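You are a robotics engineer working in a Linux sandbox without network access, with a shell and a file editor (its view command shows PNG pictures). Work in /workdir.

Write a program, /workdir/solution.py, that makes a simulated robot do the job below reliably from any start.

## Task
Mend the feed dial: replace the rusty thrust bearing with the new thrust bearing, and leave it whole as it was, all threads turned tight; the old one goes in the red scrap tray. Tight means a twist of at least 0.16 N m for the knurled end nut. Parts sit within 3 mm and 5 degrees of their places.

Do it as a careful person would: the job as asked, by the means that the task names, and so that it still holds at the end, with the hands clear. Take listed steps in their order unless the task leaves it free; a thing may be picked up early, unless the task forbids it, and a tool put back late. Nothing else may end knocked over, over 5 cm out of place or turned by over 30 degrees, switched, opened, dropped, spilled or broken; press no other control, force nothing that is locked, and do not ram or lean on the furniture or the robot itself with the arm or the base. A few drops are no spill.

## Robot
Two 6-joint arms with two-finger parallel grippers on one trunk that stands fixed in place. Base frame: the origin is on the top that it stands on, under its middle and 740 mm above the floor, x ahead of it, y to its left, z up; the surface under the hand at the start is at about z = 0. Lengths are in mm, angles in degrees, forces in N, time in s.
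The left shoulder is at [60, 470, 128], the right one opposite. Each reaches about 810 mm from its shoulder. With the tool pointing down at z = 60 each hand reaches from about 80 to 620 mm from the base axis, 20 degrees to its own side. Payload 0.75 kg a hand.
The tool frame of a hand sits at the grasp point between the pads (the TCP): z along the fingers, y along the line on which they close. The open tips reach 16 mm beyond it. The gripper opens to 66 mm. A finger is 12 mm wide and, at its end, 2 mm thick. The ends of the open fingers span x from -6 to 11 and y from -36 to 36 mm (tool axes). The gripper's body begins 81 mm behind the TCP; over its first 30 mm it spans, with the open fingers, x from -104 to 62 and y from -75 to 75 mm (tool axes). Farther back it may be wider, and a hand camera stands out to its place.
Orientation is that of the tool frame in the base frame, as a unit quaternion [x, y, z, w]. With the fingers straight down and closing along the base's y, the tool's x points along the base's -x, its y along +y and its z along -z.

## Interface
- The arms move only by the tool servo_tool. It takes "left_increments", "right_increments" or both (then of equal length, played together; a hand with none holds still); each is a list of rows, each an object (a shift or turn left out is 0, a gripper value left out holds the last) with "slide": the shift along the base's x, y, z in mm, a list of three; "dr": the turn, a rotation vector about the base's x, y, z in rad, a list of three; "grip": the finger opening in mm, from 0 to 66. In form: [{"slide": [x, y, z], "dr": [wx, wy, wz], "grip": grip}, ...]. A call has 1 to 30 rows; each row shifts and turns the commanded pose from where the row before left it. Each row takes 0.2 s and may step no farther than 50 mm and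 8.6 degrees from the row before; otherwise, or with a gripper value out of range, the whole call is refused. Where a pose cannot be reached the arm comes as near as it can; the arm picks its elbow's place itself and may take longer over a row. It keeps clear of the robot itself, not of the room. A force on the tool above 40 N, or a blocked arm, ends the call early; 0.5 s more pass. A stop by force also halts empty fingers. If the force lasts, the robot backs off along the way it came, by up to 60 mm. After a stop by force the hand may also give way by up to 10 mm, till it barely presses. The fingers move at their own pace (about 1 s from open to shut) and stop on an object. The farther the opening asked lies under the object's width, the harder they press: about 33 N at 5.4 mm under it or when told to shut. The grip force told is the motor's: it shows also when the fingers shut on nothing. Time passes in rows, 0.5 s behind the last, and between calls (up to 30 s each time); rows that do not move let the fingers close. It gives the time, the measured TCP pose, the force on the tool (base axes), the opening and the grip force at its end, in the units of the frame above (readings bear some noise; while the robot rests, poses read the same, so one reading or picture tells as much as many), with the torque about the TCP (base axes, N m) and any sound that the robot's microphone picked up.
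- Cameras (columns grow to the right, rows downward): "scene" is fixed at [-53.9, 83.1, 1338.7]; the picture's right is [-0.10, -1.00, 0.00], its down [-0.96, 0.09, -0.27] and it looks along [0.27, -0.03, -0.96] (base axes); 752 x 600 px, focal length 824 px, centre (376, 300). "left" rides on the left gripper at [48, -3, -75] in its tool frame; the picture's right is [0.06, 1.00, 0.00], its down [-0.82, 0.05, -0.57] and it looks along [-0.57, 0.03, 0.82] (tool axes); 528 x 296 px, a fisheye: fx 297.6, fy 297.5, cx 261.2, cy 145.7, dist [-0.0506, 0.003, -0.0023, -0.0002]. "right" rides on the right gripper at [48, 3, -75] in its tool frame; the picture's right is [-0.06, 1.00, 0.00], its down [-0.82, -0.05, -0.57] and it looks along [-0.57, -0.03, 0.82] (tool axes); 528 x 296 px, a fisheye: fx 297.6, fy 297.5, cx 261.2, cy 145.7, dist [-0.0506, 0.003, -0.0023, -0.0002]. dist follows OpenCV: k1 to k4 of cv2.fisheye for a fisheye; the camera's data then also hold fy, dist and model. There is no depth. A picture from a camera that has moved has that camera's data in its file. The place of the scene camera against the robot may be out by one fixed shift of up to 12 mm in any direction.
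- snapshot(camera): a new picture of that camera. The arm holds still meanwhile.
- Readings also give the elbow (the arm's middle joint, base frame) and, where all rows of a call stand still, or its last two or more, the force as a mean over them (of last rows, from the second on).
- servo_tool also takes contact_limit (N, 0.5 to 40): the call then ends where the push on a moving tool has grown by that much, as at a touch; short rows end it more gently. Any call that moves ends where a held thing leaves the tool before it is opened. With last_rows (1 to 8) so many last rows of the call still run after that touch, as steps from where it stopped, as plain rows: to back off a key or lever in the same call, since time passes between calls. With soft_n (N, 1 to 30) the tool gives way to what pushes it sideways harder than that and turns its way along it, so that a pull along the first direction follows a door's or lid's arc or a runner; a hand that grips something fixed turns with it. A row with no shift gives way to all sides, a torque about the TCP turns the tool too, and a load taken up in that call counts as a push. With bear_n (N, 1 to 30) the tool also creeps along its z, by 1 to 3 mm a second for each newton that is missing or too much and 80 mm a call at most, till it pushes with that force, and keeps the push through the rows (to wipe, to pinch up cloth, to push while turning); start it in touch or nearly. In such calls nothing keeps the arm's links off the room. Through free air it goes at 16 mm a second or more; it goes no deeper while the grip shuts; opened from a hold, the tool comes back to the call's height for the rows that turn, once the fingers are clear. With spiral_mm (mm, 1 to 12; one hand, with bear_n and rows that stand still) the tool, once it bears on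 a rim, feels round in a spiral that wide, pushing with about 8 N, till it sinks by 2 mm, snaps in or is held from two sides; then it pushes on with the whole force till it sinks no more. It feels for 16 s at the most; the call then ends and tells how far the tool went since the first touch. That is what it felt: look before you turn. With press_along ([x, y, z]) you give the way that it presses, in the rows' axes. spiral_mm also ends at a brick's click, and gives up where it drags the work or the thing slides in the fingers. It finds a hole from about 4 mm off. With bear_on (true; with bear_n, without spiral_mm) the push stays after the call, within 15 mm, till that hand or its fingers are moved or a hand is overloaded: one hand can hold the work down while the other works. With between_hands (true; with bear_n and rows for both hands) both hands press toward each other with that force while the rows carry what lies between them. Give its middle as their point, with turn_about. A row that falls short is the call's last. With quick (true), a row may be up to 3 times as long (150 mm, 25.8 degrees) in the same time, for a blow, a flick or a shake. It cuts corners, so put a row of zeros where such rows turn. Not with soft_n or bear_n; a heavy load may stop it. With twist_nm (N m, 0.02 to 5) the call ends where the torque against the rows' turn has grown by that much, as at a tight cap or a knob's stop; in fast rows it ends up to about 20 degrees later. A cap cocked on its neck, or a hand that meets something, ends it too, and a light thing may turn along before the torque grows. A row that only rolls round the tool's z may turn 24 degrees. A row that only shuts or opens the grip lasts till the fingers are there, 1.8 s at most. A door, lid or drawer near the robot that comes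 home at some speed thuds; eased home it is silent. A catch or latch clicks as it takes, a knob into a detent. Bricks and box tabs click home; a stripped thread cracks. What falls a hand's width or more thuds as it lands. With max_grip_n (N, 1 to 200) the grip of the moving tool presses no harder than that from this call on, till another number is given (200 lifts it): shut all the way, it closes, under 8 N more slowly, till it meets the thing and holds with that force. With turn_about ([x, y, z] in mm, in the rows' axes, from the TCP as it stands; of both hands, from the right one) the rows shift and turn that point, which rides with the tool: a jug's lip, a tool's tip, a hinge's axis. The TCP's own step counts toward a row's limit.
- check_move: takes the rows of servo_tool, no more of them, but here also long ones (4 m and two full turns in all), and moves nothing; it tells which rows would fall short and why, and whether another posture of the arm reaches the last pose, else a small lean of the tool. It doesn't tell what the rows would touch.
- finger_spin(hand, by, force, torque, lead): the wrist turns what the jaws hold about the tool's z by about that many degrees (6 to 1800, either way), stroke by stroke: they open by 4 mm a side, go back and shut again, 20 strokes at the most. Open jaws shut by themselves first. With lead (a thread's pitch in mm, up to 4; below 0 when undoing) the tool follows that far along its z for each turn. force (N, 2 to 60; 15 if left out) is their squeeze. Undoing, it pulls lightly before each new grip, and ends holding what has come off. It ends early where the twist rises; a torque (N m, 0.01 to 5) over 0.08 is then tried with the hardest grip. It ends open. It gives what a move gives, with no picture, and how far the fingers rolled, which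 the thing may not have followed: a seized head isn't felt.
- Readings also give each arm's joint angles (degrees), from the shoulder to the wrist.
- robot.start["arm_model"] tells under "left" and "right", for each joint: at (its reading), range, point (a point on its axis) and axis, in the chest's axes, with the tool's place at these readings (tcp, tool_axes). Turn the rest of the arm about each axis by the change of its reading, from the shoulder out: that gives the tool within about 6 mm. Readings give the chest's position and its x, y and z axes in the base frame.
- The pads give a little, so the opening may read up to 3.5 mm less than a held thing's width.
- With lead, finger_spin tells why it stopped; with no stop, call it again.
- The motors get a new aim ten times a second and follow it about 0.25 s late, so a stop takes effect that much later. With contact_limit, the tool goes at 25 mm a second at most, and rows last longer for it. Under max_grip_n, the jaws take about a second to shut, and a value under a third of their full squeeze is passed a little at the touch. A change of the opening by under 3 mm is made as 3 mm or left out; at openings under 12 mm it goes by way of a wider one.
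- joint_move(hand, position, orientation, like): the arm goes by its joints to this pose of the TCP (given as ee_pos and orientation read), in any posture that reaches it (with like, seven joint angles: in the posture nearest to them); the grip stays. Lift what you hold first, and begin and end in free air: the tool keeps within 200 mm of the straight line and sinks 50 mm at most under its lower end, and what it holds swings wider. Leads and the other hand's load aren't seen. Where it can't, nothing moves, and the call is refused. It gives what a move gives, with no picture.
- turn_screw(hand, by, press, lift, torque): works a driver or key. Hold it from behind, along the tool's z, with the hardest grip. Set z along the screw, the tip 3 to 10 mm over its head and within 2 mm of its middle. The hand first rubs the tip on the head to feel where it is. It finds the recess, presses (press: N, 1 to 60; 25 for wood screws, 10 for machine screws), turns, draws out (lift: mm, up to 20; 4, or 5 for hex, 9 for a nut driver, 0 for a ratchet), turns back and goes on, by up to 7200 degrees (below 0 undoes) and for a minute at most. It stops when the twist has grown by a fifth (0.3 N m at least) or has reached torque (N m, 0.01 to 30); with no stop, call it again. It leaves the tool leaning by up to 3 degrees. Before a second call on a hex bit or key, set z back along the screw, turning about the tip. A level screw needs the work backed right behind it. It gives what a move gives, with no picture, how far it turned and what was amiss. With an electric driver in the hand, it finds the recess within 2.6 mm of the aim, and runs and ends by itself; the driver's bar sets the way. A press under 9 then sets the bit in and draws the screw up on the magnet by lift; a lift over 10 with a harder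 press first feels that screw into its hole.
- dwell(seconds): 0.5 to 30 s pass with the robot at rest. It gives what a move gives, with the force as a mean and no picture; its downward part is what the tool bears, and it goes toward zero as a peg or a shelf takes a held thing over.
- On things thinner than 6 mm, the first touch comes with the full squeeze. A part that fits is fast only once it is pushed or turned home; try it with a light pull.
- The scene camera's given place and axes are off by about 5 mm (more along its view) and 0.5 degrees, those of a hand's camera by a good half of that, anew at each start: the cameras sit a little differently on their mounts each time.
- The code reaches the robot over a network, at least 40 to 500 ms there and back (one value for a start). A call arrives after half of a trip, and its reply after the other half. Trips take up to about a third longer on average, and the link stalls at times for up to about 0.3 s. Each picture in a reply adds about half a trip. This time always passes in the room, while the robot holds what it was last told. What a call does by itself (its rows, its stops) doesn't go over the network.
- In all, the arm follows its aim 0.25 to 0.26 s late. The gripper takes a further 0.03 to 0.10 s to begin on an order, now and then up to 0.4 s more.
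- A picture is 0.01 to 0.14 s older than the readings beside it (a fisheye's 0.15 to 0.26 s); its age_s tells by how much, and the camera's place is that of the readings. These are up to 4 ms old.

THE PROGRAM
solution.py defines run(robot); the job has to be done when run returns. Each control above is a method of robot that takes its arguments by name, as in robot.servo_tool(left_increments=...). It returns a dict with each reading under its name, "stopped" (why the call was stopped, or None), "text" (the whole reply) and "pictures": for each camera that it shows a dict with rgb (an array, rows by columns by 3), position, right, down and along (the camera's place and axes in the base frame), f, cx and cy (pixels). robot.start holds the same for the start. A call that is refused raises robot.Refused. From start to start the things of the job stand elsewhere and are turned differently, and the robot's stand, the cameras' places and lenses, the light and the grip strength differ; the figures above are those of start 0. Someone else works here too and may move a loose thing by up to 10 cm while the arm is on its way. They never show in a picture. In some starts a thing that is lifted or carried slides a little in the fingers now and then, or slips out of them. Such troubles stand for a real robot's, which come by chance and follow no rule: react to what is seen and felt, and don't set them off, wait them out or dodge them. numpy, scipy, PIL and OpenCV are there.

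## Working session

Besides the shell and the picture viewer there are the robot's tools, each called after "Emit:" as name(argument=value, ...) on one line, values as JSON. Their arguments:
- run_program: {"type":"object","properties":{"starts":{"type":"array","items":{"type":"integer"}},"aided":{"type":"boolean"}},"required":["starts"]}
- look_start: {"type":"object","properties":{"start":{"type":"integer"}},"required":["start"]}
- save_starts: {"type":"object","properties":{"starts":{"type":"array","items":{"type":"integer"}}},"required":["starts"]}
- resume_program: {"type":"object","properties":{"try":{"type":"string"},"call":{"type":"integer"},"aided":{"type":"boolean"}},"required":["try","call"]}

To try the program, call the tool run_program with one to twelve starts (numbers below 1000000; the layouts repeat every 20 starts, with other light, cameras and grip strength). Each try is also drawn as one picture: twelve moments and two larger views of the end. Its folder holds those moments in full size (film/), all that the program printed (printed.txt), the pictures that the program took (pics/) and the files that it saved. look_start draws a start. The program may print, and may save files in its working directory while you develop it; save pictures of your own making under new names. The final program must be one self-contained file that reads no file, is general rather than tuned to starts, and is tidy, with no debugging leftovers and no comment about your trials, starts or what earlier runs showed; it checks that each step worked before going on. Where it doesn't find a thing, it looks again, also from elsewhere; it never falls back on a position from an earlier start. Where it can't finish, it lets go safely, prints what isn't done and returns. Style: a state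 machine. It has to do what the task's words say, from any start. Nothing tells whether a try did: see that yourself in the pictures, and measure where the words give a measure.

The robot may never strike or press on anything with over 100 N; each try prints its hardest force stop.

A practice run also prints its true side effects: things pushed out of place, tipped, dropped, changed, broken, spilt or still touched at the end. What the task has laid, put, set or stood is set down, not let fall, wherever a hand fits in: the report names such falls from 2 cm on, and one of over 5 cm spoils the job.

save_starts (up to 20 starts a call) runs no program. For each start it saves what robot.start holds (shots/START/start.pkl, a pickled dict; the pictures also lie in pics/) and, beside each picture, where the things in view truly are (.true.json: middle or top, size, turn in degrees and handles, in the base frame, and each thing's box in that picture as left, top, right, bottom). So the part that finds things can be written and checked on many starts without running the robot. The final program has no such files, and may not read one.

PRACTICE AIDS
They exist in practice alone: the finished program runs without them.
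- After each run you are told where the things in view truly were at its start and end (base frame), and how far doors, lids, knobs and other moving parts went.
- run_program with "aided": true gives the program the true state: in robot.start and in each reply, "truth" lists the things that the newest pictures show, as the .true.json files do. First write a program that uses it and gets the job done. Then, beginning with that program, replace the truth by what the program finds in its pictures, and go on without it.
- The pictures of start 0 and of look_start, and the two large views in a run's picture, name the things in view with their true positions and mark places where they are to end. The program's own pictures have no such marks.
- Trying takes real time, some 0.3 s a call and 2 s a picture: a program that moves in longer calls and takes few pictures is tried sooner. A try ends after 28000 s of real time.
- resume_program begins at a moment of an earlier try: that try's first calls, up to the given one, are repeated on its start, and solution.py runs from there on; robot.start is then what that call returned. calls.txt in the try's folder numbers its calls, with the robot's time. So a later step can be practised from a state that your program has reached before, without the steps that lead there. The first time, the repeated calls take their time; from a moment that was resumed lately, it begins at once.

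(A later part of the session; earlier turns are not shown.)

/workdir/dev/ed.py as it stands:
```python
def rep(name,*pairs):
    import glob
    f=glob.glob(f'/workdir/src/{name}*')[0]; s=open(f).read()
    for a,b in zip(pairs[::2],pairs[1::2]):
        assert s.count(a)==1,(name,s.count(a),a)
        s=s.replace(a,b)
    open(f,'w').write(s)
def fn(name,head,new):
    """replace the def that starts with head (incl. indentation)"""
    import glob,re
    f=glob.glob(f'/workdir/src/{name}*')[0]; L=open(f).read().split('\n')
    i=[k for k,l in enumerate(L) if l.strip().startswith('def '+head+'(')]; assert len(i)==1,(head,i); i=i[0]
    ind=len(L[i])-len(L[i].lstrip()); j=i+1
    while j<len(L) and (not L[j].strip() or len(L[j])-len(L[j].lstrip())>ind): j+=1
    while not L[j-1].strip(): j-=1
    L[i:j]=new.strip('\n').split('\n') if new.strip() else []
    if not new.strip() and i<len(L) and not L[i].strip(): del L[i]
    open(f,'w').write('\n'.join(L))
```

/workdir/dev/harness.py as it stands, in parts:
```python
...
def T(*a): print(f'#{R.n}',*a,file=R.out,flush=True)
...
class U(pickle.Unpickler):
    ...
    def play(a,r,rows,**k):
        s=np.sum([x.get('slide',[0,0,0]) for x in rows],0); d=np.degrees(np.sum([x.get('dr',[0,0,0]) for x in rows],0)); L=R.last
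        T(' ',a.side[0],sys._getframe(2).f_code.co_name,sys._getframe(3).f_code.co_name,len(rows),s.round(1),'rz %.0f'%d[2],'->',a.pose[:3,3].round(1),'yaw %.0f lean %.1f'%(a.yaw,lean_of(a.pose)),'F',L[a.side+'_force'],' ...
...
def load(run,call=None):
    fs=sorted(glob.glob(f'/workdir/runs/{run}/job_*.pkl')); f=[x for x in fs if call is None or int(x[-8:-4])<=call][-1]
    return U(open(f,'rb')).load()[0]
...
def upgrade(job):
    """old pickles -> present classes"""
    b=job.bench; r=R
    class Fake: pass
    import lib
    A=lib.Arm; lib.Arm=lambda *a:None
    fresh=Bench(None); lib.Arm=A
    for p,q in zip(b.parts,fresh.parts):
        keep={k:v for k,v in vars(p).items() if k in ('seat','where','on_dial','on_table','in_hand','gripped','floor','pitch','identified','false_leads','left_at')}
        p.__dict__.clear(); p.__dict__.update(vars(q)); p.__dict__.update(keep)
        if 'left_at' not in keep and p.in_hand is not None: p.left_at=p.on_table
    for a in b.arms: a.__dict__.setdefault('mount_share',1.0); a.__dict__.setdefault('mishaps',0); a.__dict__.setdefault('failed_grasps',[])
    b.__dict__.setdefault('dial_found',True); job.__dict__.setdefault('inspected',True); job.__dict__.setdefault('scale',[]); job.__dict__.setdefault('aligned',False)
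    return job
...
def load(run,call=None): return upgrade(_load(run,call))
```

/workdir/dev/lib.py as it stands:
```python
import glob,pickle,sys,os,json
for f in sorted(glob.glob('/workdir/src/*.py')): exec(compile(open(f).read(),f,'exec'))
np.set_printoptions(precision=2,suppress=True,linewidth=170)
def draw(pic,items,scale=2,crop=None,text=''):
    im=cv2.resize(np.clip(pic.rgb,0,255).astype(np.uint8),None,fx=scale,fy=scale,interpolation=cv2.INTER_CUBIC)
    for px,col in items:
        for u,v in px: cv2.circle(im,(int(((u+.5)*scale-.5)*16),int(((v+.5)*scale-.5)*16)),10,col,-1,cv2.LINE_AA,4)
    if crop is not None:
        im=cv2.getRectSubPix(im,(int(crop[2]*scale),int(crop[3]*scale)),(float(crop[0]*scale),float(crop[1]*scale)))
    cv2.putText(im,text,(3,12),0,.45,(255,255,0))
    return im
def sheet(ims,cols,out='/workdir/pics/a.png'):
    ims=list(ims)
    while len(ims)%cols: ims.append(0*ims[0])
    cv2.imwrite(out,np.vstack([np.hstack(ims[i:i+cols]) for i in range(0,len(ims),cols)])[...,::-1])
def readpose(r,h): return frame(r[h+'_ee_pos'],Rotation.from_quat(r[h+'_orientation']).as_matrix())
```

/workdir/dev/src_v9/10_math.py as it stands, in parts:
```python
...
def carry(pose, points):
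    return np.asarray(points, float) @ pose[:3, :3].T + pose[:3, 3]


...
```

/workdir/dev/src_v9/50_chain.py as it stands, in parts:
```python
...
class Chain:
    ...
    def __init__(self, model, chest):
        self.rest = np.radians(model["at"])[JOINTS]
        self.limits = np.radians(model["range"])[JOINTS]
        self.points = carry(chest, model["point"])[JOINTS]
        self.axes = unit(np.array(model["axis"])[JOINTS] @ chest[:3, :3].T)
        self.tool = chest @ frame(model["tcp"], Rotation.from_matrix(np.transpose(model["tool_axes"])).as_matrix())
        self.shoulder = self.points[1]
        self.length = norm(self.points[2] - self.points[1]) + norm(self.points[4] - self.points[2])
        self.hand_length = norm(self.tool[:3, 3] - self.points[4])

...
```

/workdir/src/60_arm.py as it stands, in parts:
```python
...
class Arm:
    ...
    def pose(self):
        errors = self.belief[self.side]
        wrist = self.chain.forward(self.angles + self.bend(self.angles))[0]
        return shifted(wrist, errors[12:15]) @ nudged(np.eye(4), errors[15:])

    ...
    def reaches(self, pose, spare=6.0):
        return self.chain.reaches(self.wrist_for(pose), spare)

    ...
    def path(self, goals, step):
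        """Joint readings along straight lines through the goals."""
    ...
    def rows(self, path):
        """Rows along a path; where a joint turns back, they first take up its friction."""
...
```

Emit:
resume_program(try="047_start307", call=645, aided=true)

```text
start 307: the program ran to its end; ended at 2128 s after 305 calls; force stops 0; side effects: none; picture: runs/048_start307/film.png
truly, at the start (base frame, mm): new thrust bearing middle [175.0, -136.0, 6.0], turned 64.0 degrees; graduated drum middle [320.0, -80.0, 93.0], turned -90.0 degrees; black lock ring middle [320.0, -80.0, 110.0], turned -90.0 degrees; ball crank middle [320.0, -86.0, 143.0], turned -90.0 degrees; knurled end nut middle [320.0, -80.0, 144.0], turned -90.0 degrees; rusty thrust bearing middle [320.0, -80.0, 76.0], turned -90.0 degrees; red scrap tray top [297.0, 157.0, 4.0], turned 99.0 degrees; green countersink middle [259.0, 453.0, 30.0], turned -90.0 degrees; yellow center drill middle [260.0, 509.0, 30.0], turned -90.0 degrees; bronze reducing sleeve middle [388.0, 453.0, 30.0], turned -90.0 degrees; red bar stop middle [259.0, 397.0, 30.0], turned -90.0 degrees; bronze reducing sleeve middle [388.0, 509.0, 30.0], turned -90.0 degrees; bronze reducing sleeve middle [388.0, 397.0, 30.0], turned -90.0 degrees; tooling board middle [305.0, 425.0, 15.0], turned -90.0 degrees; blue twist drill middle [250.0, 341.0, 30.0], turned -90.0 degrees; bronze reducing sleeve middle [388.0, 341.0, 30.0], turned -90.0 degrees
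truly, at the end (base frame, mm): new thrust bearing middle [320.0, -80.0, 76.0], turned 47.0 degrees; graduated drum middle [320.0, -80.0, 93.0], turned -88.0 degrees; black lock ring middle [320.0, -80.0, 110.0], turned -89.0 degrees; ball crank middle [162.0, -2.0, 27.0], turned -79.0 degrees; knurled end nut middle [57.0, -82.0, 9.0], turned 31.0 degrees; rusty thrust bearing middle [293.0, 158.0, 10.0], turned 15.0 degrees; red scrap tray top [297.0, 157.0, 4.0], turned 99.0 degrees; blue twist drill middle [250.0, 341.0, 30.0], turned -90.0 degrees; red bar stop middle [259.0, 397.0, 30.0], turned -90.0 degrees; red scrap tray middle [297.0, 157.0, 13.0], turned -81.0 degrees; green countersink middle [259.0, 453.0, 30.0], turned -90.0 degrees; tooling board middle [305.0, 425.0, 15.0], turned -90.0 degrees; yellow center drill middle [260.0, 509.0, 30.0], turned -90.0 degrees; bronze reducing sleeve middle [388.0, 509.0, 30.0], turned -90.0 degrees
PICK_UP: the fingers do not get round the crank
PICK_UP: the fingers do not get round the crank
PICK_UP: the crank is not seen where it was
PICK_UP: the fingers do not get round the crank
PICK_UP: the fingers do not get round the crank
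PICK_UP: the fingers do not get round the crank
PICK_UP: the fingers do not get round the crank
PICK_UP: the fingers do not get round the crank
PICK_UP: the fingers do not get round the crank
PICK_UP: the fingers do not get round the crank
PICK_UP: the crank is not seen where it was
PICK_UP: the crank is not seen where it was
Not done: the crank is not on the spindle; the end nut is not on the spindle; the nut is not known to be tight
calls 950 clock 2128.0 cpu 423
```

```bash
cd /workdir && grep -E "==== |close |!!!!|note|on table|travel|grip" runs/048_start307/trace.txt | grep -v -E "RECOVER|recover" | cut -c1-200 | head -150
```

```text
#645 ==== PICK_UP crank t 1338.6
#646   r grip pick_up 1 [0 0 0] rz 0 -> [321.1 -79.6 173.4] yaw 60 lean 0.1 F [2.4, 2.9, -1.5] tw -0.00 w 30.3 
#647   r move travel 19 [-157.2 -257.6   21.5] rz 86 -> [ 168.3 -330.3  217.3] yaw 150 lean 31.9 F [2.5, 8.3, 1.9] tw -0.11 w 30.3 
#648   r move travel 8 [   1.    -5.1 -159.4] rz -2 -> [ 167.5 -334.    61.1] yaw 151 lean 34.5 F [0.5, 1.1, 5.0] tw 0.10 w 30.3 
#649    on table crank True pitch 90 [ 210.23 -410.45   14.8 ] 149.7 ([191.0, -390.0, 14.0], 59.0, 90)
#655    on table crank True pitch 90 [ 210.05 -410.68   14.8 ] 149.3 ([191.0, -390.0, 14.0], 59.0, 90)
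#656    note None ["right hand out of reach, approached as far as the arm can: row 2 (row 2: the arm would meet the robot's body; short by 3.0 mm and 0.0 degrees)"]
#656 !!!! Setback('the fingers do not get round the crank')
#669 ==== PICK_UP crank t 1375.2
#670   r grip pick_up 1 [0 0 0] rz 0 -> [ 176.6 -334.6  188.8] yaw 149 lean 34.5 F [-0.7, 1.2, -5.1] tw -0.15 w 30.3 
#671   r move travel 27 [-12.    8.3  12.6] rz -140 -> [ 164.2 -323.5  205.4] yaw -31 lean 47.0 F [1.2, -0.6, -0.5] tw -0.06 w 30.3 
#672   r move travel 8 [   0.1   -7.5 -148.5] rz -1 -> [ 163.3 -324.6   57.4] yaw -31 lean 45.9 F [0.6, 1.4, 5.7] tw 0.19 w 30.3 
#673    on table crank True pitch 90 [ 209.4  -408.18   14.8 ] 150.6 ([191.0, -390.0, 14.0], 59.0, 90)
#676    on table crank True pitch 90 [ 208.82 -408.64   14.8 ] 150.3 ([191.0, -390.0, 14.0], 59.0, 90)
#677    note None ["right hand out of reach, approached as far as the arm can: row 2 (row 2: the arm would meet the robot's body; short by 4.0 mm and 0.0 degrees)"]
#677 !!!! Setback('the fingers do not get round the crank')
#691 ==== PICK_UP crank t 1410.9
#692   r grip pick_up 1 [0 0 0] rz 0 -> [ 171.6 -332.5  187.9] yaw -30 lean 46.6 F [0.0, -2.0, -4.7] tw -0.08 w 30.3 
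#693   r move travel 8 [29.6 -0.8 19.9] rz 1 -> [ 198.8 -343.8  201.7] yaw -31 lean 1.8 F [-4.3, -3.4, -6.8] tw 0.07 w 30.3 
#694   r move travel 7 [   0.2   -4.3 -134.1] rz -1 -> [ 198.7 -347.8   72.3] yaw -29 lean 0.6 F [0.3, 0.8, 5.7] tw -0.00 w 30.3 
#695    on table crank True pitch 90 [ 210.28 -411.8    14.8 ] 149.2 ([191.0, -390.0, 14.0], 59.0, 90)
#698    on table crank True pitch 90 [ 210.36 -411.7    14.8 ] 149.2 ([191.0, -390.0, 14.0], 59.0, 90)
#701    on table crank True pitch 90 [ 210.25 -411.5    14.8 ] 148.6 ([191.0, -390.0, 14.0], 59.0, 90)
#707   r grip seize 1 [0 0 0] rz 0 -> [ 202.  -349.4   18.6] yaw -32 lean 0.7 F [0.0, 0.8, 4.5] tw 0.03 w 14.3 
#708 ==== PARK crank t 1433.7
#709   r move travel 30 [-27.  101.  151.5] rz 174 -> [ 180.  -248.1  200.2] yaw 140 lean 3.7 F [-3.4, -6.7, -5.6] tw 0.04 w 14.3 
#710   r move travel 7 [  -5.1   -6.9 -124. ] rz -2 -> [ 173.4 -253.3   80.4] yaw 141 lean 0.7 F [0.8, 0.6, 2.2] tw 0.05 w 14.3 
#718   r grip release 1 [0 0 0] rz 0 -> [ 174.9 -250.6   17.4] yaw 140 lean 0.4 F [1.5, -0.5, 1.7] tw -0.01 w 25.2 
#719 ==== IDENTIFY crank t 1456.3
#720   r move travel 16 [-23.6  21.9 137.6] rz -78 -> [ 152.8 -226.3  203.4] yaw 60 lean 2.1 F [-1.9, -6.9, -4.9] tw -0.03 w 25.2 
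#721   r move travel 6 [   1.    -7.3 -120.9] rz -1 -> [ 153.9 -232.    88.6] yaw 60 lean 0.2 F [-0.6, 0.7, 4.2] tw -0.04 w 25.2 
#722   r grip look_from 1 [0 0 0] rz 0 -> [ 153.8 -232.5   86.8] yaw 60 lean 0.2 F [-1.1, -1.0, 2.6] tw 0.01 w 65.6 
#723    close crank True TABLE pitch 90 [ 178.92 -187.31   14.8 ] -42 ([198.0, -208.0, 14.0], -131.0, 90)
#724   r move travel 10 [ 32.9  -2.6 121.3] rz 41 -> [ 183.9 -239.   202. ] yaw 100 lean 0.2 F [-3.4, -6.7, -2.5] tw -0.04 w 65.6 
#725   r move travel 6 [   3.    -1.9 -119.8] rz -1 -> [ 188.4 -235.    89.3] yaw 100 lean 0.3 F [0.0, 1.2, 6.0] tw -0.06 w 65.6 
#726    close crank False TABLE pitch 90 [ 178.92 -187.31   14.8 ] -42 ([198.0, -208.0, 14.0], -131.0, 90)
#727   r move travel 15 [-61.1  29.2 119.9] rz -79 -> [ 131.7 -209.6  204.1] yaw 20 lean 0.9 F [-1.4, -6.3, -3.0] tw -0.00 w 65.6 
#728   r move travel 6 [  -0.6    2.7 -121.8] rz -1 -> [ 126.7 -202.8   85.8] yaw 20 lean 0.2 F [0.3, 1.0, 3.9] tw -0.01 w 65.6 
#729    close crank True TABLE pitch 90 [ 180.24 -187.07   14.8 ] -41 ([198.0, -208.0, 14.0], -131.0, 90)
#729 ==== PICK_UP crank t 1533.5
#730   r grip pick_up 1 [0 0 0] rz 0 -> [ 126.7 -203.1   84.9] yaw 20 lean 0.3 F [1.7, 1.4, 3.7] tw 0.04 w 29.6 
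#731   r move travel 18 [ 82.6 -68.8 126.2] rz -55 -> [ 207.4 -277.   205.4] yaw -41 lean 33.5 F [-2.9, -0.3, -0.9] tw 0.13 w 29.6 
#732   r move travel 8 [   2.4    1.7 -147. ] rz -2 -> [ 205.1 -275.1   64.8] yaw -41 lean 34.2 F [1.2, 0.5, 4.3] tw -0.18 w 29.6 
#733    on table crank True pitch 90 [ 179.76 -187.51   14.8 ] -41.3 ([198.0, -208.0, 14.0], -131.0, 90)
#736    on table crank True pitch 90 [ 179.79 -187.01   14.8 ] -41.8 ([198.0, -208.0, 14.0], -131.0, 90)
#739    on table crank True pitch 90 [ 179.82 -186.94   14.8 ] -42.0 ([198.0, -208.0, 14.0], -131.0, 90)
#740   r grip seize 1 [0 0 0] rz 0 -> [ 183.1 -257.7   18.8] yaw -42 lean 33.8 F [3.4, 0.8, 3.6] tw -0.21 w 14.3 
#741 ==== PARK crank t 1571.1
#742   r move travel 27 [ 36.7  42.9 150.6] rz 68 -> [ 225.  -206.4  200.8] yaw 62 lean 44.0 F [6.6, 7.6, 0.9] tw -0.04 w 14.3 
#743   r move travel 5 [  0.3  -4.8 -97.2] rz -4 -> [ 220.3 -210.1  110.3] yaw 60 lean 45.5 F [0.8, -1.0, 2.8] tw 0.03 w 14.3 
#745    note None ["right hand out of reach, approached as far as the arm can: row 3 (row 3: the arm can't take that pose from this posture; short by 4.0 mm and 0.0 degrees)"]
#746    note None ["right hand out of reach, approached as far as the arm can: row 2 (row 2: the arm can't take that pose from this posture; short by 4.0 mm and 0.0 degrees)"]
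#752   r grip release 1 [0 0 0] rz 0 -> [ 223.3 -208.6   52.4] yaw 59 lean 46.2 F [-1.7, -1.3, 5.2] tw 0.06 w 25.2 
#753    note None ["right hand out of reach, approached as far as the arm can: row 4 (row 4: the arm can't take that pose from this posture; short by 7.0 mm and 0.0 degrees)"]
#753 ==== IDENTIFY crank t 1591.5
#754    note None ["right hand out of reach, approached as far as the arm can: row 1 (row 1: the arm can't take that pose from this posture; short by 21.0 mm and 1.0 degrees)"]
#754   r move travel 12 [-82.2 -19.  116.1] rz 5 -> [ 222.7 -207.2   85.3] yaw 59 lean 47.4 F [4.6, -1.1, -7.2] tw 0.02 w 25.2 
#755    note None ["right hand out of reach, approached as far as the arm can: row 1 (row 1: the arm can't take that pose from this posture; short by 13.0 mm and 5.0 degrees)"]
#755   r move travel 7 [-80.6 -19.2  -0.5] rz 4 -> [ 222.7 -207.2   85.3] yaw 59 lean 47.4 F [5.1, -0.9, -6.9] tw -0.03 w 25.2 
#756   r grip look_from 1 [0 0 0] rz 0 -> [ 222.7 -207.2   85.3] yaw 59 lean 47.4 F [4.5, -0.8, -5.7] tw -0.04 w 66.0 
#757    close crank True TABLE pitch -90 [ 220.27 -160.14   14.8 ] 152 ([193.0, -177.0, 27.0], -26.0, 0)
#758    note None ["right hand out of reach, approached as far as the arm can: row 1 (row 1: the arm can't take that pose from this posture; short by 38.0 mm and 1.0 degrees)"]
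#758   r move travel 16 [-105.3    6.5  120.1] rz -30 -> [ 222.8 -207.1   85.4] yaw 59 lean 47.4 F [4.4, -0.8, -6.6] tw -0.04 w 66.0 
#759    note None ["right hand out of reach, approached as far as the arm can: row 1 (row 1: the arm can't take that pose from this posture; short by 11.0 mm and 4.0 degrees)"]
#759   r move travel 12 [-103.3    6.7   -0.5] rz -32 -> [ 221.7 -206.3   85.6] yaw 59 lean 47.1 F [4.5, -1.2, -6.8] tw -0.05 w 66.0 
#760    close crank False TABLE pitch -90 [ 220.27 -160.14   14.8 ] 152 ([193.0, -177.0, 27.0], -26.0, 0)
#761    note None ["right hand out of reach, approached as far as the arm can: row 1 (row 1: the arm can't take that pose from this posture; short by 35.0 mm and 1.0 degrees)"]
#761   r move travel 16 [-46.7 -25.1 119.7] rz 41 -> [ 221.6 -206.2   86.4] yaw 59 lean 47.1 F [4.8, -0.5, -6.6] tw -0.06 w 66.0 
#762    note None ["right hand out of reach, approached as far as the arm can: row 1 (row 1: the arm can't take that pose from this posture; short by 9.0 mm and 4.0 degrees)"]
#762   r move travel 12 [-44.3 -25.7  -1.6] rz 39 -> [ 221.6 -206.2   86.4] yaw 59 lean 47.1 F [4.5, -1.3, -6.6] tw -0.03 w 66.0 
#763    close crank True TABLE pitch -90 [ 221.02 -160.05   14.8 ] 151 ([193.0, -177.0, 27.0], -26.0, 0)
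#763 ==== PICK_UP crank t 1654.7
#764   r grip pick_up 1 [0 0 0] rz 0 -> [ 221.7 -206.2   86.7] yaw 59 lean 47.2 F [3.3, 0.9, -4.8] tw 0.17 w 29.9 
#765    note None ["right hand out of reach, approached as far as the arm can: row 1 (row 1: the arm can't take that pose from this posture; short by 38.0 mm and 1.0 degrees)"]
#765   r move travel 25 [ 17.   87.9 111.9] rz -85 -> [ 221.4 -205.5   87.1] yaw 59 lean 47.5 F [1.5, 0.9, -2.8] tw 0.17 w 29.9 
#766   r move travel 21 [ 16.5  84.9 -36.4] rz -87 -> [ 249.  -115.1   61.5] yaw -29 lean 47.2 F [-0.7, -10.2, 1.5] tw -0.20 w 29.9 
#767    on table crank False pitch -90 [ 221.02 -160.05   14.8 ] 150.5 ([193.0, -177.0, 27.0], -26.0, 0)
#767 !!!! Setback('the crank is not seen where it was')
#779 ==== SEARCH crank t 1703.8
#780    note None ['right hand out of reach, approached as far as the arm can: row 19 (row 19: joint 4 at its end (1 is at the shoulder); short by 5.0 mm and 4.0 degrees)']
#780   r move travel 22 [ -90.5 -136.8  105.8] rz 97 -> [ 177.7 -229.2  284.2] yaw 58 lean 8.5 F [3.8, 9.0, 4.1] tw -0.00 w 39.8 
#781    note None ['right hand out of reach, approached as far as the arm can: row 2 (row 2: joint 4, 6 at its end (1 is at the shoulder); short by 8.0 mm and 6.0 degrees)']
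#781   r move travel 4 [-15.2 -24.7   7.1] rz 20 -> [ 174.5 -235.5  286.8] yaw 63 lean 7.9 F [3.2, 7.3, 4.8] tw 0.04 w 39.8 
#782   r grip look_from 1 [0 0 0] rz 0 -> [ 174.4 -235.4  286.8] yaw 63 lean 7.9 F [2.6, 7.6, 4.0] tw 0.03 w 66.0 
#783 ==== IDENTIFY crank t 1710.8
#784    note None ['right hand out of reach, approached as far as the arm can: row 2 (row 2: joint 4 at its end (1 is at the shoulder); short by 9.0 mm and 3.0 degrees)']
#784   r move travel 4 [-12.9  16.1 -86.2] rz -4 -> [ 171.6 -234.6  269.6] yaw 62 lean 7.8 F [3.0, 7.7, 5.5] tw -0.01 w 66.0 
#785    note None ['right hand out of reach, approached as far as the arm can: row 4 (row 4: joint 4 at its end (1 is at the shoulder); short by 19.0 mm and 3.0 degrees)']
#785   r move travel 10 [  -8.7   13.5 -183.5] rz -4 -> [ 168.1 -231.9  218.8] yaw 62 lean 7.9 F [0.2, -0.1, 3.7] tw -0.00 w 66.0 
#786    close crank True TABLE pitch 0 [ 186.07 -178.15    0.  ] 64 ([193.0, -177.0, 27.0], -26.0, 0)
#787    note None ['right hand out of reach, approached as far as the arm can: row 4 (row 4: joint 4 at its end (1 is at the shoulder); short by 7.0 mm and 7.0 degrees)']
#787   r move travel 8 [-29.7  38.4  -8.1] rz -42 -> [ 159.9 -222.5  214. ] yaw 50 lean 7.8 F [-1.1, -5.4, -2.0] tw 0.05 w 66.0 
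#788    note None ['right hand out of reach, approached as far as the arm can: row 3 (row 3: joint 4 at its end (1 is at the shoulder); short by 10.0 mm and 4.0 degrees)']
#788   r move travel 7 [ -20.5   24.8 -130. ] rz -31 -> [ 150.4 -213.1  169.1] yaw 39 lean 7.7 F [1.1, 1.0, 4.6] tw 0.03 w 66.0 
#789    close crank True TABLE pitch 0 [ 185.05 -179.35    0.  ] 64 ([193.0, -177.0, 27.0], -26.0, 0)
#789 ==== PICK_UP crank t 1731.4
#790   r grip pick_up 1 [0 0 0] rz 0 -> [ 150.1 -213.   168.8] yaw 39 lean 7.8 F [1.1, -0.1, 3.5] tw 0.03 w 45.9 
#791    note None ['right hand out of reach, approached as far as the arm can: row 8 (row 8: joint 4, 6 at its end (1 is at the shoulder); short by 4.0 mm and 8.0 degrees)']
#791   r move travel 19 [35.1 38.1 40.6] rz 116 -> [ 158.5 -201.3  204.8] yaw 72 lean 7.7 F [-3.7, -7.2, -3.6] tw 0.05 w 45.9 
#792    note None ['right hand out of reach, approached as far as the arm can: row 1 (row 1: joint 4, 6 at its end (1 is at the shoulder); short by 14.0 mm and 7.0 degrees)']
#792   r move travel 12 [  25.6   21.9 -134.9] rz 81 -> [ 158.5 -201.3  204.8] yaw 72 lean 7.7 F [-1.6, -6.4, -3.6] tw 0.01 w 45.9 
#793    on table crank True pitch 0 [ 185.67 -178.66    0.  ] 64.4 ([193.0, -177.0, 27.0], -26.0, 0)
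#794    note None ['right hand out of reach, approached as far as the arm can: row 1 (row 1: joint 4, 6 at its end (1 is at the shoulder); short by 6.0 mm and 4.0 degrees)']
#794 !!!! Setback('the fingers do not get round the crank')
#794 ==== PICK_UP crank t 1748.2
#795   r grip pick_up 2 [-26.  -22.7  15. ] rz 0 -> [ 136.9 -217.5  219. ] yaw 73 lean 7.9 F [3.1, 8.0, 3.1] tw -0.05 w 45.9 
#796    note None ['right hand out of reach, approached as far as the arm can: row 7 (row 7: joint 4 at its end (1 is at the shoulder); short by 4.0 mm and 7.0 degrees)']
#796   r move travel 16 [ 51.9  39.1 -12.1] rz -99 -> [ 149.3 -210.6  214.7] yaw 40 lean 7.9 F [-1.5, -6.8, -3.8] tw -0.01 w 45.9 
#797    note None ['right hand out of reach, approached as far as the arm can: row 4 (row 4: joint 4 at its end (1 is at the shoulder); short by 7.0 mm and 4.0 degrees)']
#797   r move travel 10 [  39.9   29.4 -144.6] rz -67 -> [ 162.5 -196.8  165.4] yaw 17 lean 7.7 F [-0.4, -0.3, 3.8] tw 0.03 w 45.9 
#798    on table crank True pitch 0 [ 185.35 -178.45    0.  ] 64.4 ([193.0, -177.0, 27.0], -26.0, 0)
#799    note None ['right hand out of reach, approached as far as the arm can: row 7 (row 7: joint 4 at its end (1 is at the shoulder); short by 4.0 mm and 4.0 degrees)']
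#800    note None ['right hand out of reach, approached as far as the arm can: row 4 (row 4: joint 4 at its end (1 is at the shoulder); short by 3.0 mm and 4.0 degrees)']
#800 !!!! Setback('the fingers do not get round the crank')
#804 ==== PICK_UP crank t 1763.4
#805   r grip pick_up 1 [0 0 0] rz 0 -> [ 175.4 -189.3  189.6] yaw -6 lean 8.0 F [-0.8, 0.3, -5.8] tw -0.02 w 45.9 
#806    note None ['right hand out of reach, approached as far as the arm can: row 2 (row 2: joint 4 at its end (1 is at the shoulder); short by 6.0 mm and 6.0 degrees)']
#806   r move travel 10 [48.5  0.5 15.8] rz -18 -> [ 175.9 -189.1  204.8] yaw -6 lean 8.0 F [0.1, 2.3, -6.3] tw -0.00 w 45.9 
#807    note None ['right hand out of reach, approached as far as the arm can: row 1 (row 1: joint 4 at its end (1 is at the shoulder); short by 9.0 mm and 5.0 degrees)']
#807   r move travel 9 [  49.6    0.5 -137.8] rz -19 -> [ 177.6 -187.7  199.9] yaw -7 lean 8.0 F [3.7, 9.8, 2.9] tw 0.01 w 45.9 
#808    on table crank True pitch 0 [ 185.47 -178.29    0.  ] 64.5 ([193.0, -177.0, 27.0], -26.0, 0)
#809    note None ['right hand out of reach, approached as far as the arm can: row 2 (row 2: joint 4 at its end (1 is at the shoulder); short by 5.0 mm and 5.0 degrees)']
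#809 !!!! Setback('the fingers do not get round the crank')
#809 ==== PICK_UP crank t 1768.9
#810   r grip pick_up 2 [-23.8   0.9  15.1] rz 0 -> [ 158.3 -188.5  209.6] yaw -9 lean 8.1 F [1.4, 2.1, -5.5] tw -0.06 w 45.9 
#811    note None ['right hand out of reach, approached as far as the arm can: row 3 (row 3: joint 4 at its end (1 is at the shoulder); short by 3.0 mm and 7.0 degrees)']
#811   r move travel 30 [72.2 -2.8  3.6] rz 147 -> [ 158.4 -188.9  217. ] yaw -3 lean 8.3 F [0.0, 2.3, -4.6] tw 0.02 w 45.9 
#812    note None ['right hand out of reach, approached as far as the arm can: row 2 (row 2: joint 4 at its end (1 is at the shoulder); short by 7.0 mm and 7.0 degrees)']
#812   r move travel 29 [  75.1   -0.7 -153.7] rz 141 -> [ 159.4 -188.3  213.8] yaw 2 lean 8.7 F [2.2, 6.9, 2.6] tw 0.02 w 45.9 
#813    on table crank True pitch 0 [ 185.35 -178.68    0.  ] 64.6 ([193.0, -177.0, 27.0], -26.0, 0)
#814    note None ['right hand out of reach, approached as far as the arm can: row 2 (row 2: joint 4 at its end (1 is at the shoulder); short by 3.0 mm and 4.0 degrees)']
#814 !!!! Setback('the fingers do not get round the crank')
#814 ==== PICK_UP crank t 1774.6
#815    note None ['right hand out of reach, approached as far as the arm can: row 4 (row 4: joint 4 at its end (1 is at the shoulder); short by 28.0 mm and 5.0 degrees)']
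#815   r move travel 11 [  71.9 -235.   106.9] rz 32 -> [ 174.2 -238.3  244.2] yaw 15 lean 11.1 F [1.6, 7.4, 3.3] tw -0.02 w 45.9 
#816    note None ['right hand out of reach, approached as far as the arm can: row 3 (row 3: joint 4 at its end (1 is at the shoulder); short by 20.0 mm and 4.0 degrees)']
#816   r move travel 11 [  59.4 -186.4   76.5] rz 26 -> [ 180.1 -273.2  262.5] yaw 20 lean 11.3 F [3.3, 7.1, 4.2] tw -0.02 w 45.9 
#817   l grip pick_up 1 [0 0 0] rz 0 -> [230.2 431.  320.9] yaw -40 lean 0.3 F [-1.7, -1.3, -4.2] tw -0.06 w 46.6 
#818   l move travel 21 [ -89.5 -578.3 -122.7] rz 11 -> [ 145.8 -138.4  185.5] yaw -26 lean 45.0 F [2.0, 21.9, -5.9] tw 0.14 w 46.6 
#819    note None ["left hand out of reach, approached as far as the arm can: row 5 (row 5: the arm would meet the robot's body; short by 11.0 mm and 0.0 degrees)"]
#819   l move travel 7 [   0.3  -22.9 -131.8] rz -1 -> [ 146.1 -152.2  107.2] yaw -25 lean 46.1 F [-0.8, -4.0, 3.7] tw -0.18 w 46.6 
#820    on table crank True pitch 0 [ 186.28 -175.32    0.  ] 64.8 ([193.0, -177.0, 27.0], -26.0, 0)
#826    on table crank True pitch 0 [ 187.06 -175.85    0.  ] 64.5 ([193.0, -177.0, 27.0], -26.0, 0)
#830    on table crank True pitch 0 [ 186.96 -175.86    0.  ] 64.7 ([193.0, -177.0, 27.0], -26.0, 0)
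#831   l grip seize 1 [0 0 0] rz 0 -> [ 182.5 -174.4   21.8] yaw -25 lean 46.0 F [-1.1, -0.1, 2.2] tw -0.20 w 29.6 
#832 ==== PARK crank t 1803.3
#833   l move travel 19 [-22.8 181.8 164.3] rz -54 -> [159.7  -3.1 226. ] yaw -78 lean 45.4 F [2.8, -13.1, 0.7] tw 0.04 w 29.6 
#834   l move travel 8 [  -4.3    8.5 -153.7] rz -1 -> [158.3  11.1  83.7] yaw -80 lean 46.4 F [1.7, -1.4, 2.6] tw 0.13 w 29.6 
#836    note None ["left hand out of reach, approached as far as the arm can: row 3 (row 3: the arm can't take that pose from this posture; short by 8.0 mm and 0.0 degrees)"]
#837    note None ["left hand out of reach, approached as far as the arm can: row 1 (row 1: the arm can't take that pose from this posture; short by 5.0 mm and 0.0 degrees)"]
```

```bash
cd /workdir && python - <<'E'
import sys; sys.path.insert(0,'dev')
from harness import *
for f in sorted(glob.glob('runs/048_start307/job_*.pkl')):
    c=int(f[-8:-4]); j=load('048_start307',c)
    print(c,[np.degrees(a.angles).round().tolist() for a in j.bench.arms])
print(np.degrees(j.bench.arms[1].chain.limits).round())
E
grep -h "out of reach" runs/04[0-7]*/trace.txt | sed 's/.*(row [0-9]*: //; s/; short.*//' | sort | uniq -c; grep -c "out of reach" runs/04[0-7]*/trace.txt
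```

```text
645 [[13.0, -32.0, 101.0, -2.0, 110.0, -27.0], [55.0, 22.0, 69.0, 3.0, 88.0, -2.0]]
656 [[13.0, -32.0, 101.0, -2.0, 110.0, -27.0], [81.0, -10.0, 152.0, -34.0, 59.0, -40.0]]
669 [[13.0, -32.0, 101.0, -2.0, 110.0, -27.0], [83.0, -29.0, 132.0, -28.0, 93.0, -61.0]]
677 [[13.0, -32.0, 101.0, -2.0, 110.0, -27.0], [90.0, -2.0, 151.0, -39.0, 66.0, 152.0]]
691 [[13.0, -32.0, 101.0, -2.0, 110.0, -27.0], [92.0, -25.0, 134.0, -34.0, 99.0, 129.0]]
708 [[13.0, -32.0, 101.0, -2.0, 110.0, -27.0], [39.0, -21.0, 148.0, 4.0, 53.0, 73.0]]
719 [[13.0, -32.0, 101.0, -2.0, 110.0, -27.0], [62.0, -11.0, 136.0, 2.0, 55.0, -75.0]]
729 [[13.0, -32.0, 101.0, -2.0, 110.0, -27.0], [75.0, -9.0, 128.0, 4.0, 60.0, 57.0]]
741 [[13.0, -32.0, 101.0, -2.0, 110.0, -27.0], [33.0, -4.0, 140.0, 42.0, 60.0, 53.0]]
753 [[13.0, -32.0, 101.0, -2.0, 110.0, -27.0], [57.0, -21.0, 155.0, 157.0, 2.0, -153.0]]
763 [[13.0, -32.0, 101.0, -2.0, 110.0, -27.0], [57.0, -22.0, 155.0, 147.0, 1.0, -143.0]]
767 [[13.0, -32.0, 101.0, -2.0, 110.0, -27.0], [80.0, 26.0, 98.0, 140.0, -80.0, -51.0]]
779 [[13.0, -32.0, 101.0, -2.0, 110.0, -27.0], [81.0, 17.0, 87.0, 140.0, -96.0, -65.0]]
783 [[13.0, -32.0, 101.0, -2.0, 110.0, -27.0], [69.0, -17.0, 96.0, 175.0, -102.0, -173.0]]
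789 [[13.0, -32.0, 101.0, -2.0, 110.0, -27.0], [75.0, -15.0, 118.0, 176.0, -78.0, -140.0]]
794 [[13.0, -32.0, 101.0, -2.0, 110.0, -27.0], [74.0, -14.0, 109.0, 175.0, -84.0, -175.0]]
800 [[13.0, -32.0, 101.0, -2.0, 110.0, -27.0], [70.0, -7.0, 113.0, 175.0, -73.0, -99.0]]
804 [[13.0, -32.0, 101.0, -2.0, 110.0, -27.0], [72.0, -10.0, 109.0, 175.0, -81.0, -99.0]]
809 [[13.0, -32.0, 101.0, -2.0, 110.0, -27.0], [71.0, -11.0, 107.0, 175.0, -82.0, -97.0]]
814 [[13.0, -32.0, 101.0, -2.0, 110.0, -27.0], [74.0, -16.0, 110.0, 175.0, -80.0, -111.0]]
832 [[91.0, 60.0, 40.0, -47.0, 67.0, 78.0], [64.0, -30.0, 112.0, 176.0, -90.0, -133.0]]
847 [[78.0, 10.0, 124.0, -57.0, -4.0, 54.0], [64.0, -30.0, 112.0, 176.0, -90.0, -133.0]]
862 [[70.0, 25.0, 69.0, -176.0, -83.0, 71.0], [57.0, -36.0, 111.0, 176.0, -96.0, -146.0]]
871 [[53.0, -14.0, 97.0, -175.0, -97.0, 129.0], [79.0, 15.0, 78.0, 175.0, -85.0, -175.0]]
880 [[36.0, -26.0, 103.0, -175.0, -104.0, 144.0], [80.0, 25.0, 73.0, 176.0, -82.0, -34.0]]
884 [[36.0, -26.0, 103.0, -175.0, -104.0, 144.0], [80.0, 21.0, 68.0, 175.0, -91.0, -36.0]]
895 [[75.0, 25.0, 69.0, -175.0, -85.0, 175.0], [69.0, -11.0, 97.0, 175.0, -94.0, -90.0]]
900 [[75.0, 25.0, 63.0, -175.0, -92.0, 175.0], [69.0, -11.0, 97.0, 175.0, -94.0, -90.0]]
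906 [[74.0, 22.0, 66.0, -175.0, -91.0, 175.0], [72.0, -10.0, 101.0, 175.0, -82.0, -73.0]]
912 [[74.0, 23.0, 64.0, -175.0, -94.0, 175.0], [62.0, -26.0, 107.0, 175.0, -91.0, -110.0]]
920 [[73.0, 18.0, 81.0, -175.0, -81.0, 152.0], [54.0, -33.0, 108.0, 175.0, -98.0, -135.0]]
926 [[50.0, -20.0, 102.0, -175.0, -100.0, 166.0], [76.0, 4.0, 94.0, 176.0, -80.0, -49.0]]
929 [[50.0, -20.0, 102.0, -175.0, -100.0, 166.0], [76.0, 4.0, 93.0, 176.0, -82.0, -49.0]]
934 [[61.0, -12.0, 95.0, -175.0, -99.0, 176.0], [66.0, -18.0, 103.0, 176.0, -91.0, -94.0]]
942 [[71.0, 11.0, 89.0, -175.0, -81.0, 150.0], [55.0, -30.0, 107.0, 175.0, -98.0, -129.0]]
[[-175.  175.]
 [-104.   70.]
 [   2.  178.]
 [-175.  175.]
 [-105.  126.]
 [-175.  175.]]
      5 joint 5 at its end (1 is at the shoulder)
     28 the arm would meet the robot's body
runs/040_start107/trace.txt:0
runs/040_start124/trace.txt:0
runs/040_start129/trace.txt:0
runs/040_start300/trace.txt:0
runs/040_start301/trace.txt:0
runs/040_start303/trace.txt:0
runs/040_start306/trace.txt:0
runs/040_start308/trace.txt:0
runs/040_start313/trace.txt:0
runs/040_start317/trace.txt:0
runs/040_start320/trace.txt:0
runs/040_start325/trace.txt:0
runs/041_start306/trace.txt:0
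runs/042_start302/trace.txt:0
runs/042_start304/trace.txt:0
runs/042_start305/trace.txt:0
runs/042_start307/trace.txt:0
runs/042_start310/trace.txt:12
runs/042_start311/trace.txt:0
runs/042_start315/trace.txt:0
runs/042_start319/trace.txt:0
runs/043_start304/trace.txt:0
runs/044_start302/trace.txt:0
runs/045_start311/trace.txt:0
runs/046_start302/trace.txt:1
runs/047_start307/trace.txt:20
```

```bash
cd /workdir && python - <<'E'
import sys; sys.path.insert(0,'dev')
from ed import *
rep('50','''        self.points = carry(chest''','''        self.limits[4, 0] = np.radians(20)  # any straighter, the wrist may flip over
        self.points = carry(chest''')
E
grep -n "limits" src/*; grep -h "out of reach" runs/042_start310/trace.txt runs/046_start302/trace.txt runs/047_start307/trace.txt | cut -c1-5,40-200 | head -24
```

```text
src/50_chain.py:24:        self.limits = np.radians(model["range"])[JOINTS]
src/50_chain.py:25:        self.limits[4, 0] = np.radians(20)  # any straighter, the wrist may flip over
src/50_chain.py:86:        margins = np.minimum(angles - self.limits[:, 0], self.limits[:, 1] - angles)
#514 ach, approached as far as the arm can: row 1 (row 1: the arm would meet the robot's body; short by 6.0 mm and 0.0 degrees)"]
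#515 ach, approached as far as the arm can: row 1 (row 1: the arm would meet the robot's body; short by 5.0 mm and 0.0 degrees)"]
#517 ach, approached as far as the arm can: row 1 (row 1: the arm would meet the robot's body; short by 6.0 mm and 0.0 degrees)"]
#520 ach, approached as far as the arm can: row 1 (row 1: the arm would meet the robot's body; short by 4.0 mm and 0.0 degrees)"]
#522 ach, approached as far as the arm can: row 1 (row 1: the arm would meet the robot's body; short by 4.0 mm and 0.0 degrees)"]
#524 ach, approached as far as the arm can: row 2 (row 2: the arm would meet the robot's body; short by 4.0 mm and 0.0 degrees)"]
#525 ach, approached as far as the arm can: row 1 (row 1: the arm would meet the robot's body; short by 11.0 mm and 1.0 degrees)"]
#528 ach, approached as far as the arm can: row 1 (row 1: the arm would meet the robot's body; short by 5.0 mm and 1.0 degrees)"]
#539 ach, approached as far as the arm can: row 2 (row 2: joint 5 at its end (1 is at the shoulder); short by 5.0 mm and 0.0 degrees)']
#542 ach, approached as far as the arm can: row 1 (row 1: joint 5 at its end (1 is at the shoulder); short by 4.0 mm and 0.0 degrees)']
#577 ach, approached as far as the arm can: row 6 (row 6: joint 5 at its end (1 is at the shoulder); short by 10.0 mm and 0.0 degrees)']
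#578 ach, approached as far as the arm can: row 1 (row 1: joint 5 at its end (1 is at the shoulder); short by 7.0 mm and 5.0 degrees)']
#535 each, approached as far as the arm can: row 19 (row 19: joint 5 at its end (1 is at the shoulder); short by 6.0 mm and 1.0 degrees)']
#302 each, approached as far as the arm can: row 7 (row 7: the arm would meet the robot's body; short by 17.0 mm and 0.0 degrees)"]
#305 each, approached as far as the arm can: row 6 (row 6: the arm would meet the robot's body; short by 14.0 mm and 0.0 degrees)"]
#653 each, approached as far as the arm can: row 2 (row 2: the arm would meet the robot's body; short by 4.0 mm and 0.0 degrees)"]
#674 each, approached as far as the arm can: row 2 (row 2: the arm would meet the robot's body; short by 4.0 mm and 0.0 degrees)"]
#696 each, approached as far as the arm can: row 2 (row 2: the arm would meet the robot's body; short by 4.0 mm and 0.0 degrees)"]
#717 each, approached as far as the arm can: row 2 (row 2: the arm would meet the robot's body; short by 4.0 mm and 0.0 degrees)"]
#738 each, approached as far as the arm can: row 2 (row 2: the arm would meet the robot's body; short by 4.0 mm and 0.0 degrees)"]
#762 each, approached as far as the arm can: row 2 (row 2: the arm would meet the robot's body; short by 4.0 mm and 0.0 degrees)"]
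#763 each, approached as far as the arm can: row 1 (row 1: the arm would meet the robot's body; short by 4.0 mm and 0.0 degrees)"]
#785 each, approached as far as the arm can: row 4 (row 4: the arm would meet the robot's body; short by 3.0 mm and 0.0 degrees)"]
#786 each, approached as far as the arm can: row 1 (row 1: the arm would meet the robot's body; short by 3.0 mm and 0.0 degrees)"]
```

Emit:
resume_program(try="047_start307", call=645, aided=true)

```text
start 307: the program ran to its end; ended at 2086 s after 369 calls; force stops 0; side effects: none; picture: runs/049_start307/film.png
truly, at the start (base frame, mm): new thrust bearing middle [175.0, -136.0, 6.0], turned 64.0 degrees; graduated drum middle [320.0, -80.0, 93.0], turned -90.0 degrees; black lock ring middle [320.0, -80.0, 110.0], turned -90.0 degrees; ball crank middle [320.0, -86.0, 143.0], turned -90.0 degrees; knurled end nut middle [320.0, -80.0, 144.0], turned -90.0 degrees; rusty thrust bearing middle [320.0, -80.0, 76.0], turned -90.0 degrees; red scrap tray top [297.0, 157.0, 4.0], turned 99.0 degrees; green countersink middle [259.0, 453.0, 30.0], turned -90.0 degrees; yellow center drill middle [260.0, 509.0, 30.0], turned -90.0 degrees; bronze reducing sleeve middle [388.0, 453.0, 30.0], turned -90.0 degrees; red bar stop middle [259.0, 397.0, 30.0], turned -90.0 degrees; bronze reducing sleeve middle [388.0, 509.0, 30.0], turned -90.0 degrees; bronze reducing sleeve middle [388.0, 397.0, 30.0], turned -90.0 degrees; tooling board middle [305.0, 425.0, 15.0], turned -90.0 degrees; blue twist drill middle [250.0, 341.0, 30.0], turned -90.0 degrees; bronze reducing sleeve middle [388.0, 341.0, 30.0], turned -90.0 degrees
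truly, at the end (base frame, mm): new thrust bearing middle [320.0, -80.0, 76.0], turned 47.0 degrees; graduated drum middle [320.0, -80.0, 93.0], turned -88.0 degrees; black lock ring middle [320.0, -80.0, 110.0], turned -89.0 degrees; ball crank middle [320.0, -86.0, 143.0], turned -90.0 degrees; knurled end nut middle [320.0, -80.0, 144.0], turned -82.0 degrees; rusty thrust bearing middle [293.0, 158.0, 10.0], turned 15.0 degrees; red scrap tray top [297.0, 157.0, 4.0], turned 99.0 degrees; green countersink middle [259.0, 453.0, 30.0], turned -90.0 degrees; red bar stop middle [259.0, 397.0, 30.0], turned -90.0 degrees; yellow center drill middle [260.0, 509.0, 30.0], turned -90.0 degrees; blue twist drill middle [250.0, 341.0, 30.0], turned -90.0 degrees; tooling board middle [305.0, 425.0, 15.0], turned -90.0 degrees; bronze reducing sleeve middle [388.0, 453.0, 30.0], turned -90.0 degrees; bronze reducing sleeve middle [388.0, 397.0, 30.0], turned -90.0 degrees; bronze reducing sleeve middle [388.0, 509.0, 30.0], turned -90.0 degrees; bronze reducing sleeve middle [388.0, 341.0, 30.0], turned -90.0 degrees
PICK_UP: the fingers do not get round the crank
PICK_UP: the fingers do not get round the crank
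The feed dial has its new bearing, the nut is tight, and the old bearing is in the tray.
calls 1014 clock 2086.2 cpu 219
```

```bash
cd /workdir && sed -i "s/a.__dict__.setdefault('failed_grasps',\[\])/a.__dict__.setdefault('failed_grasps',[]); a.chain.limits[4,0]=np.radians(20)/" dev/harness.py && python - <<'E'
import sys; sys.path.insert(0,'dev')
from harness import *
for c,i in ((753,1),(847,0),(741,1),(719,1)):
    a=load('048_start307',c).bench.arms[i]; print(c,a.reaches(a.pose))
E
cat > dev/drop2.py <<'E'
"""dev only: let two parts fall once, on some carry"""
import harness
from harness import *
def go(robot,**k):
    rng=np.random.default_rng(); play=Arm.play; carries=Counter()
    names=['crank']*(rng.random()<.7)+list(rng.permutation(['end nut','lock ring','drum','rusty bearing','new bearing']))
    due={n:(1 if 'bearing' in n else int(rng.integers(1,3))) for n in names[:2]}; print('due',due)
    def p(a,rows,**s):
        way=np.cumsum([r.get('slide',[0,0,0]) for r in rows],0)
        if a.load and norm(way[-1][:2])>100:
            carries[a.load.name]+=1
            if carries[a.load.name]==due.get(a.load.name):
                i=int(rng.integers(1,max(2,min(len(rows),28)-1))); rows=[dict(r) for r in rows[:i+2]]; rows[min(i,len(rows)-1)]['grip']=min(66,a.width+12)
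                T('   DROP',a.load.name,'row',i,a.pose[:3,3]+way[i])
        return play(a,rows,**s)
    Arm.play=p
    harness.go(robot,stop=lambda j,s:any(n>6 and st.name=='SEARCH' for (st,_),n in j.visits.items()),**k)
E
cat > solution.py <<'E'
import sys; sys.path.insert(0,'/workdir/dev')
import drop2
def run(robot):
    drop2.go(robot)
E
```

```text
753 False
847 False
741 True
719 True
```

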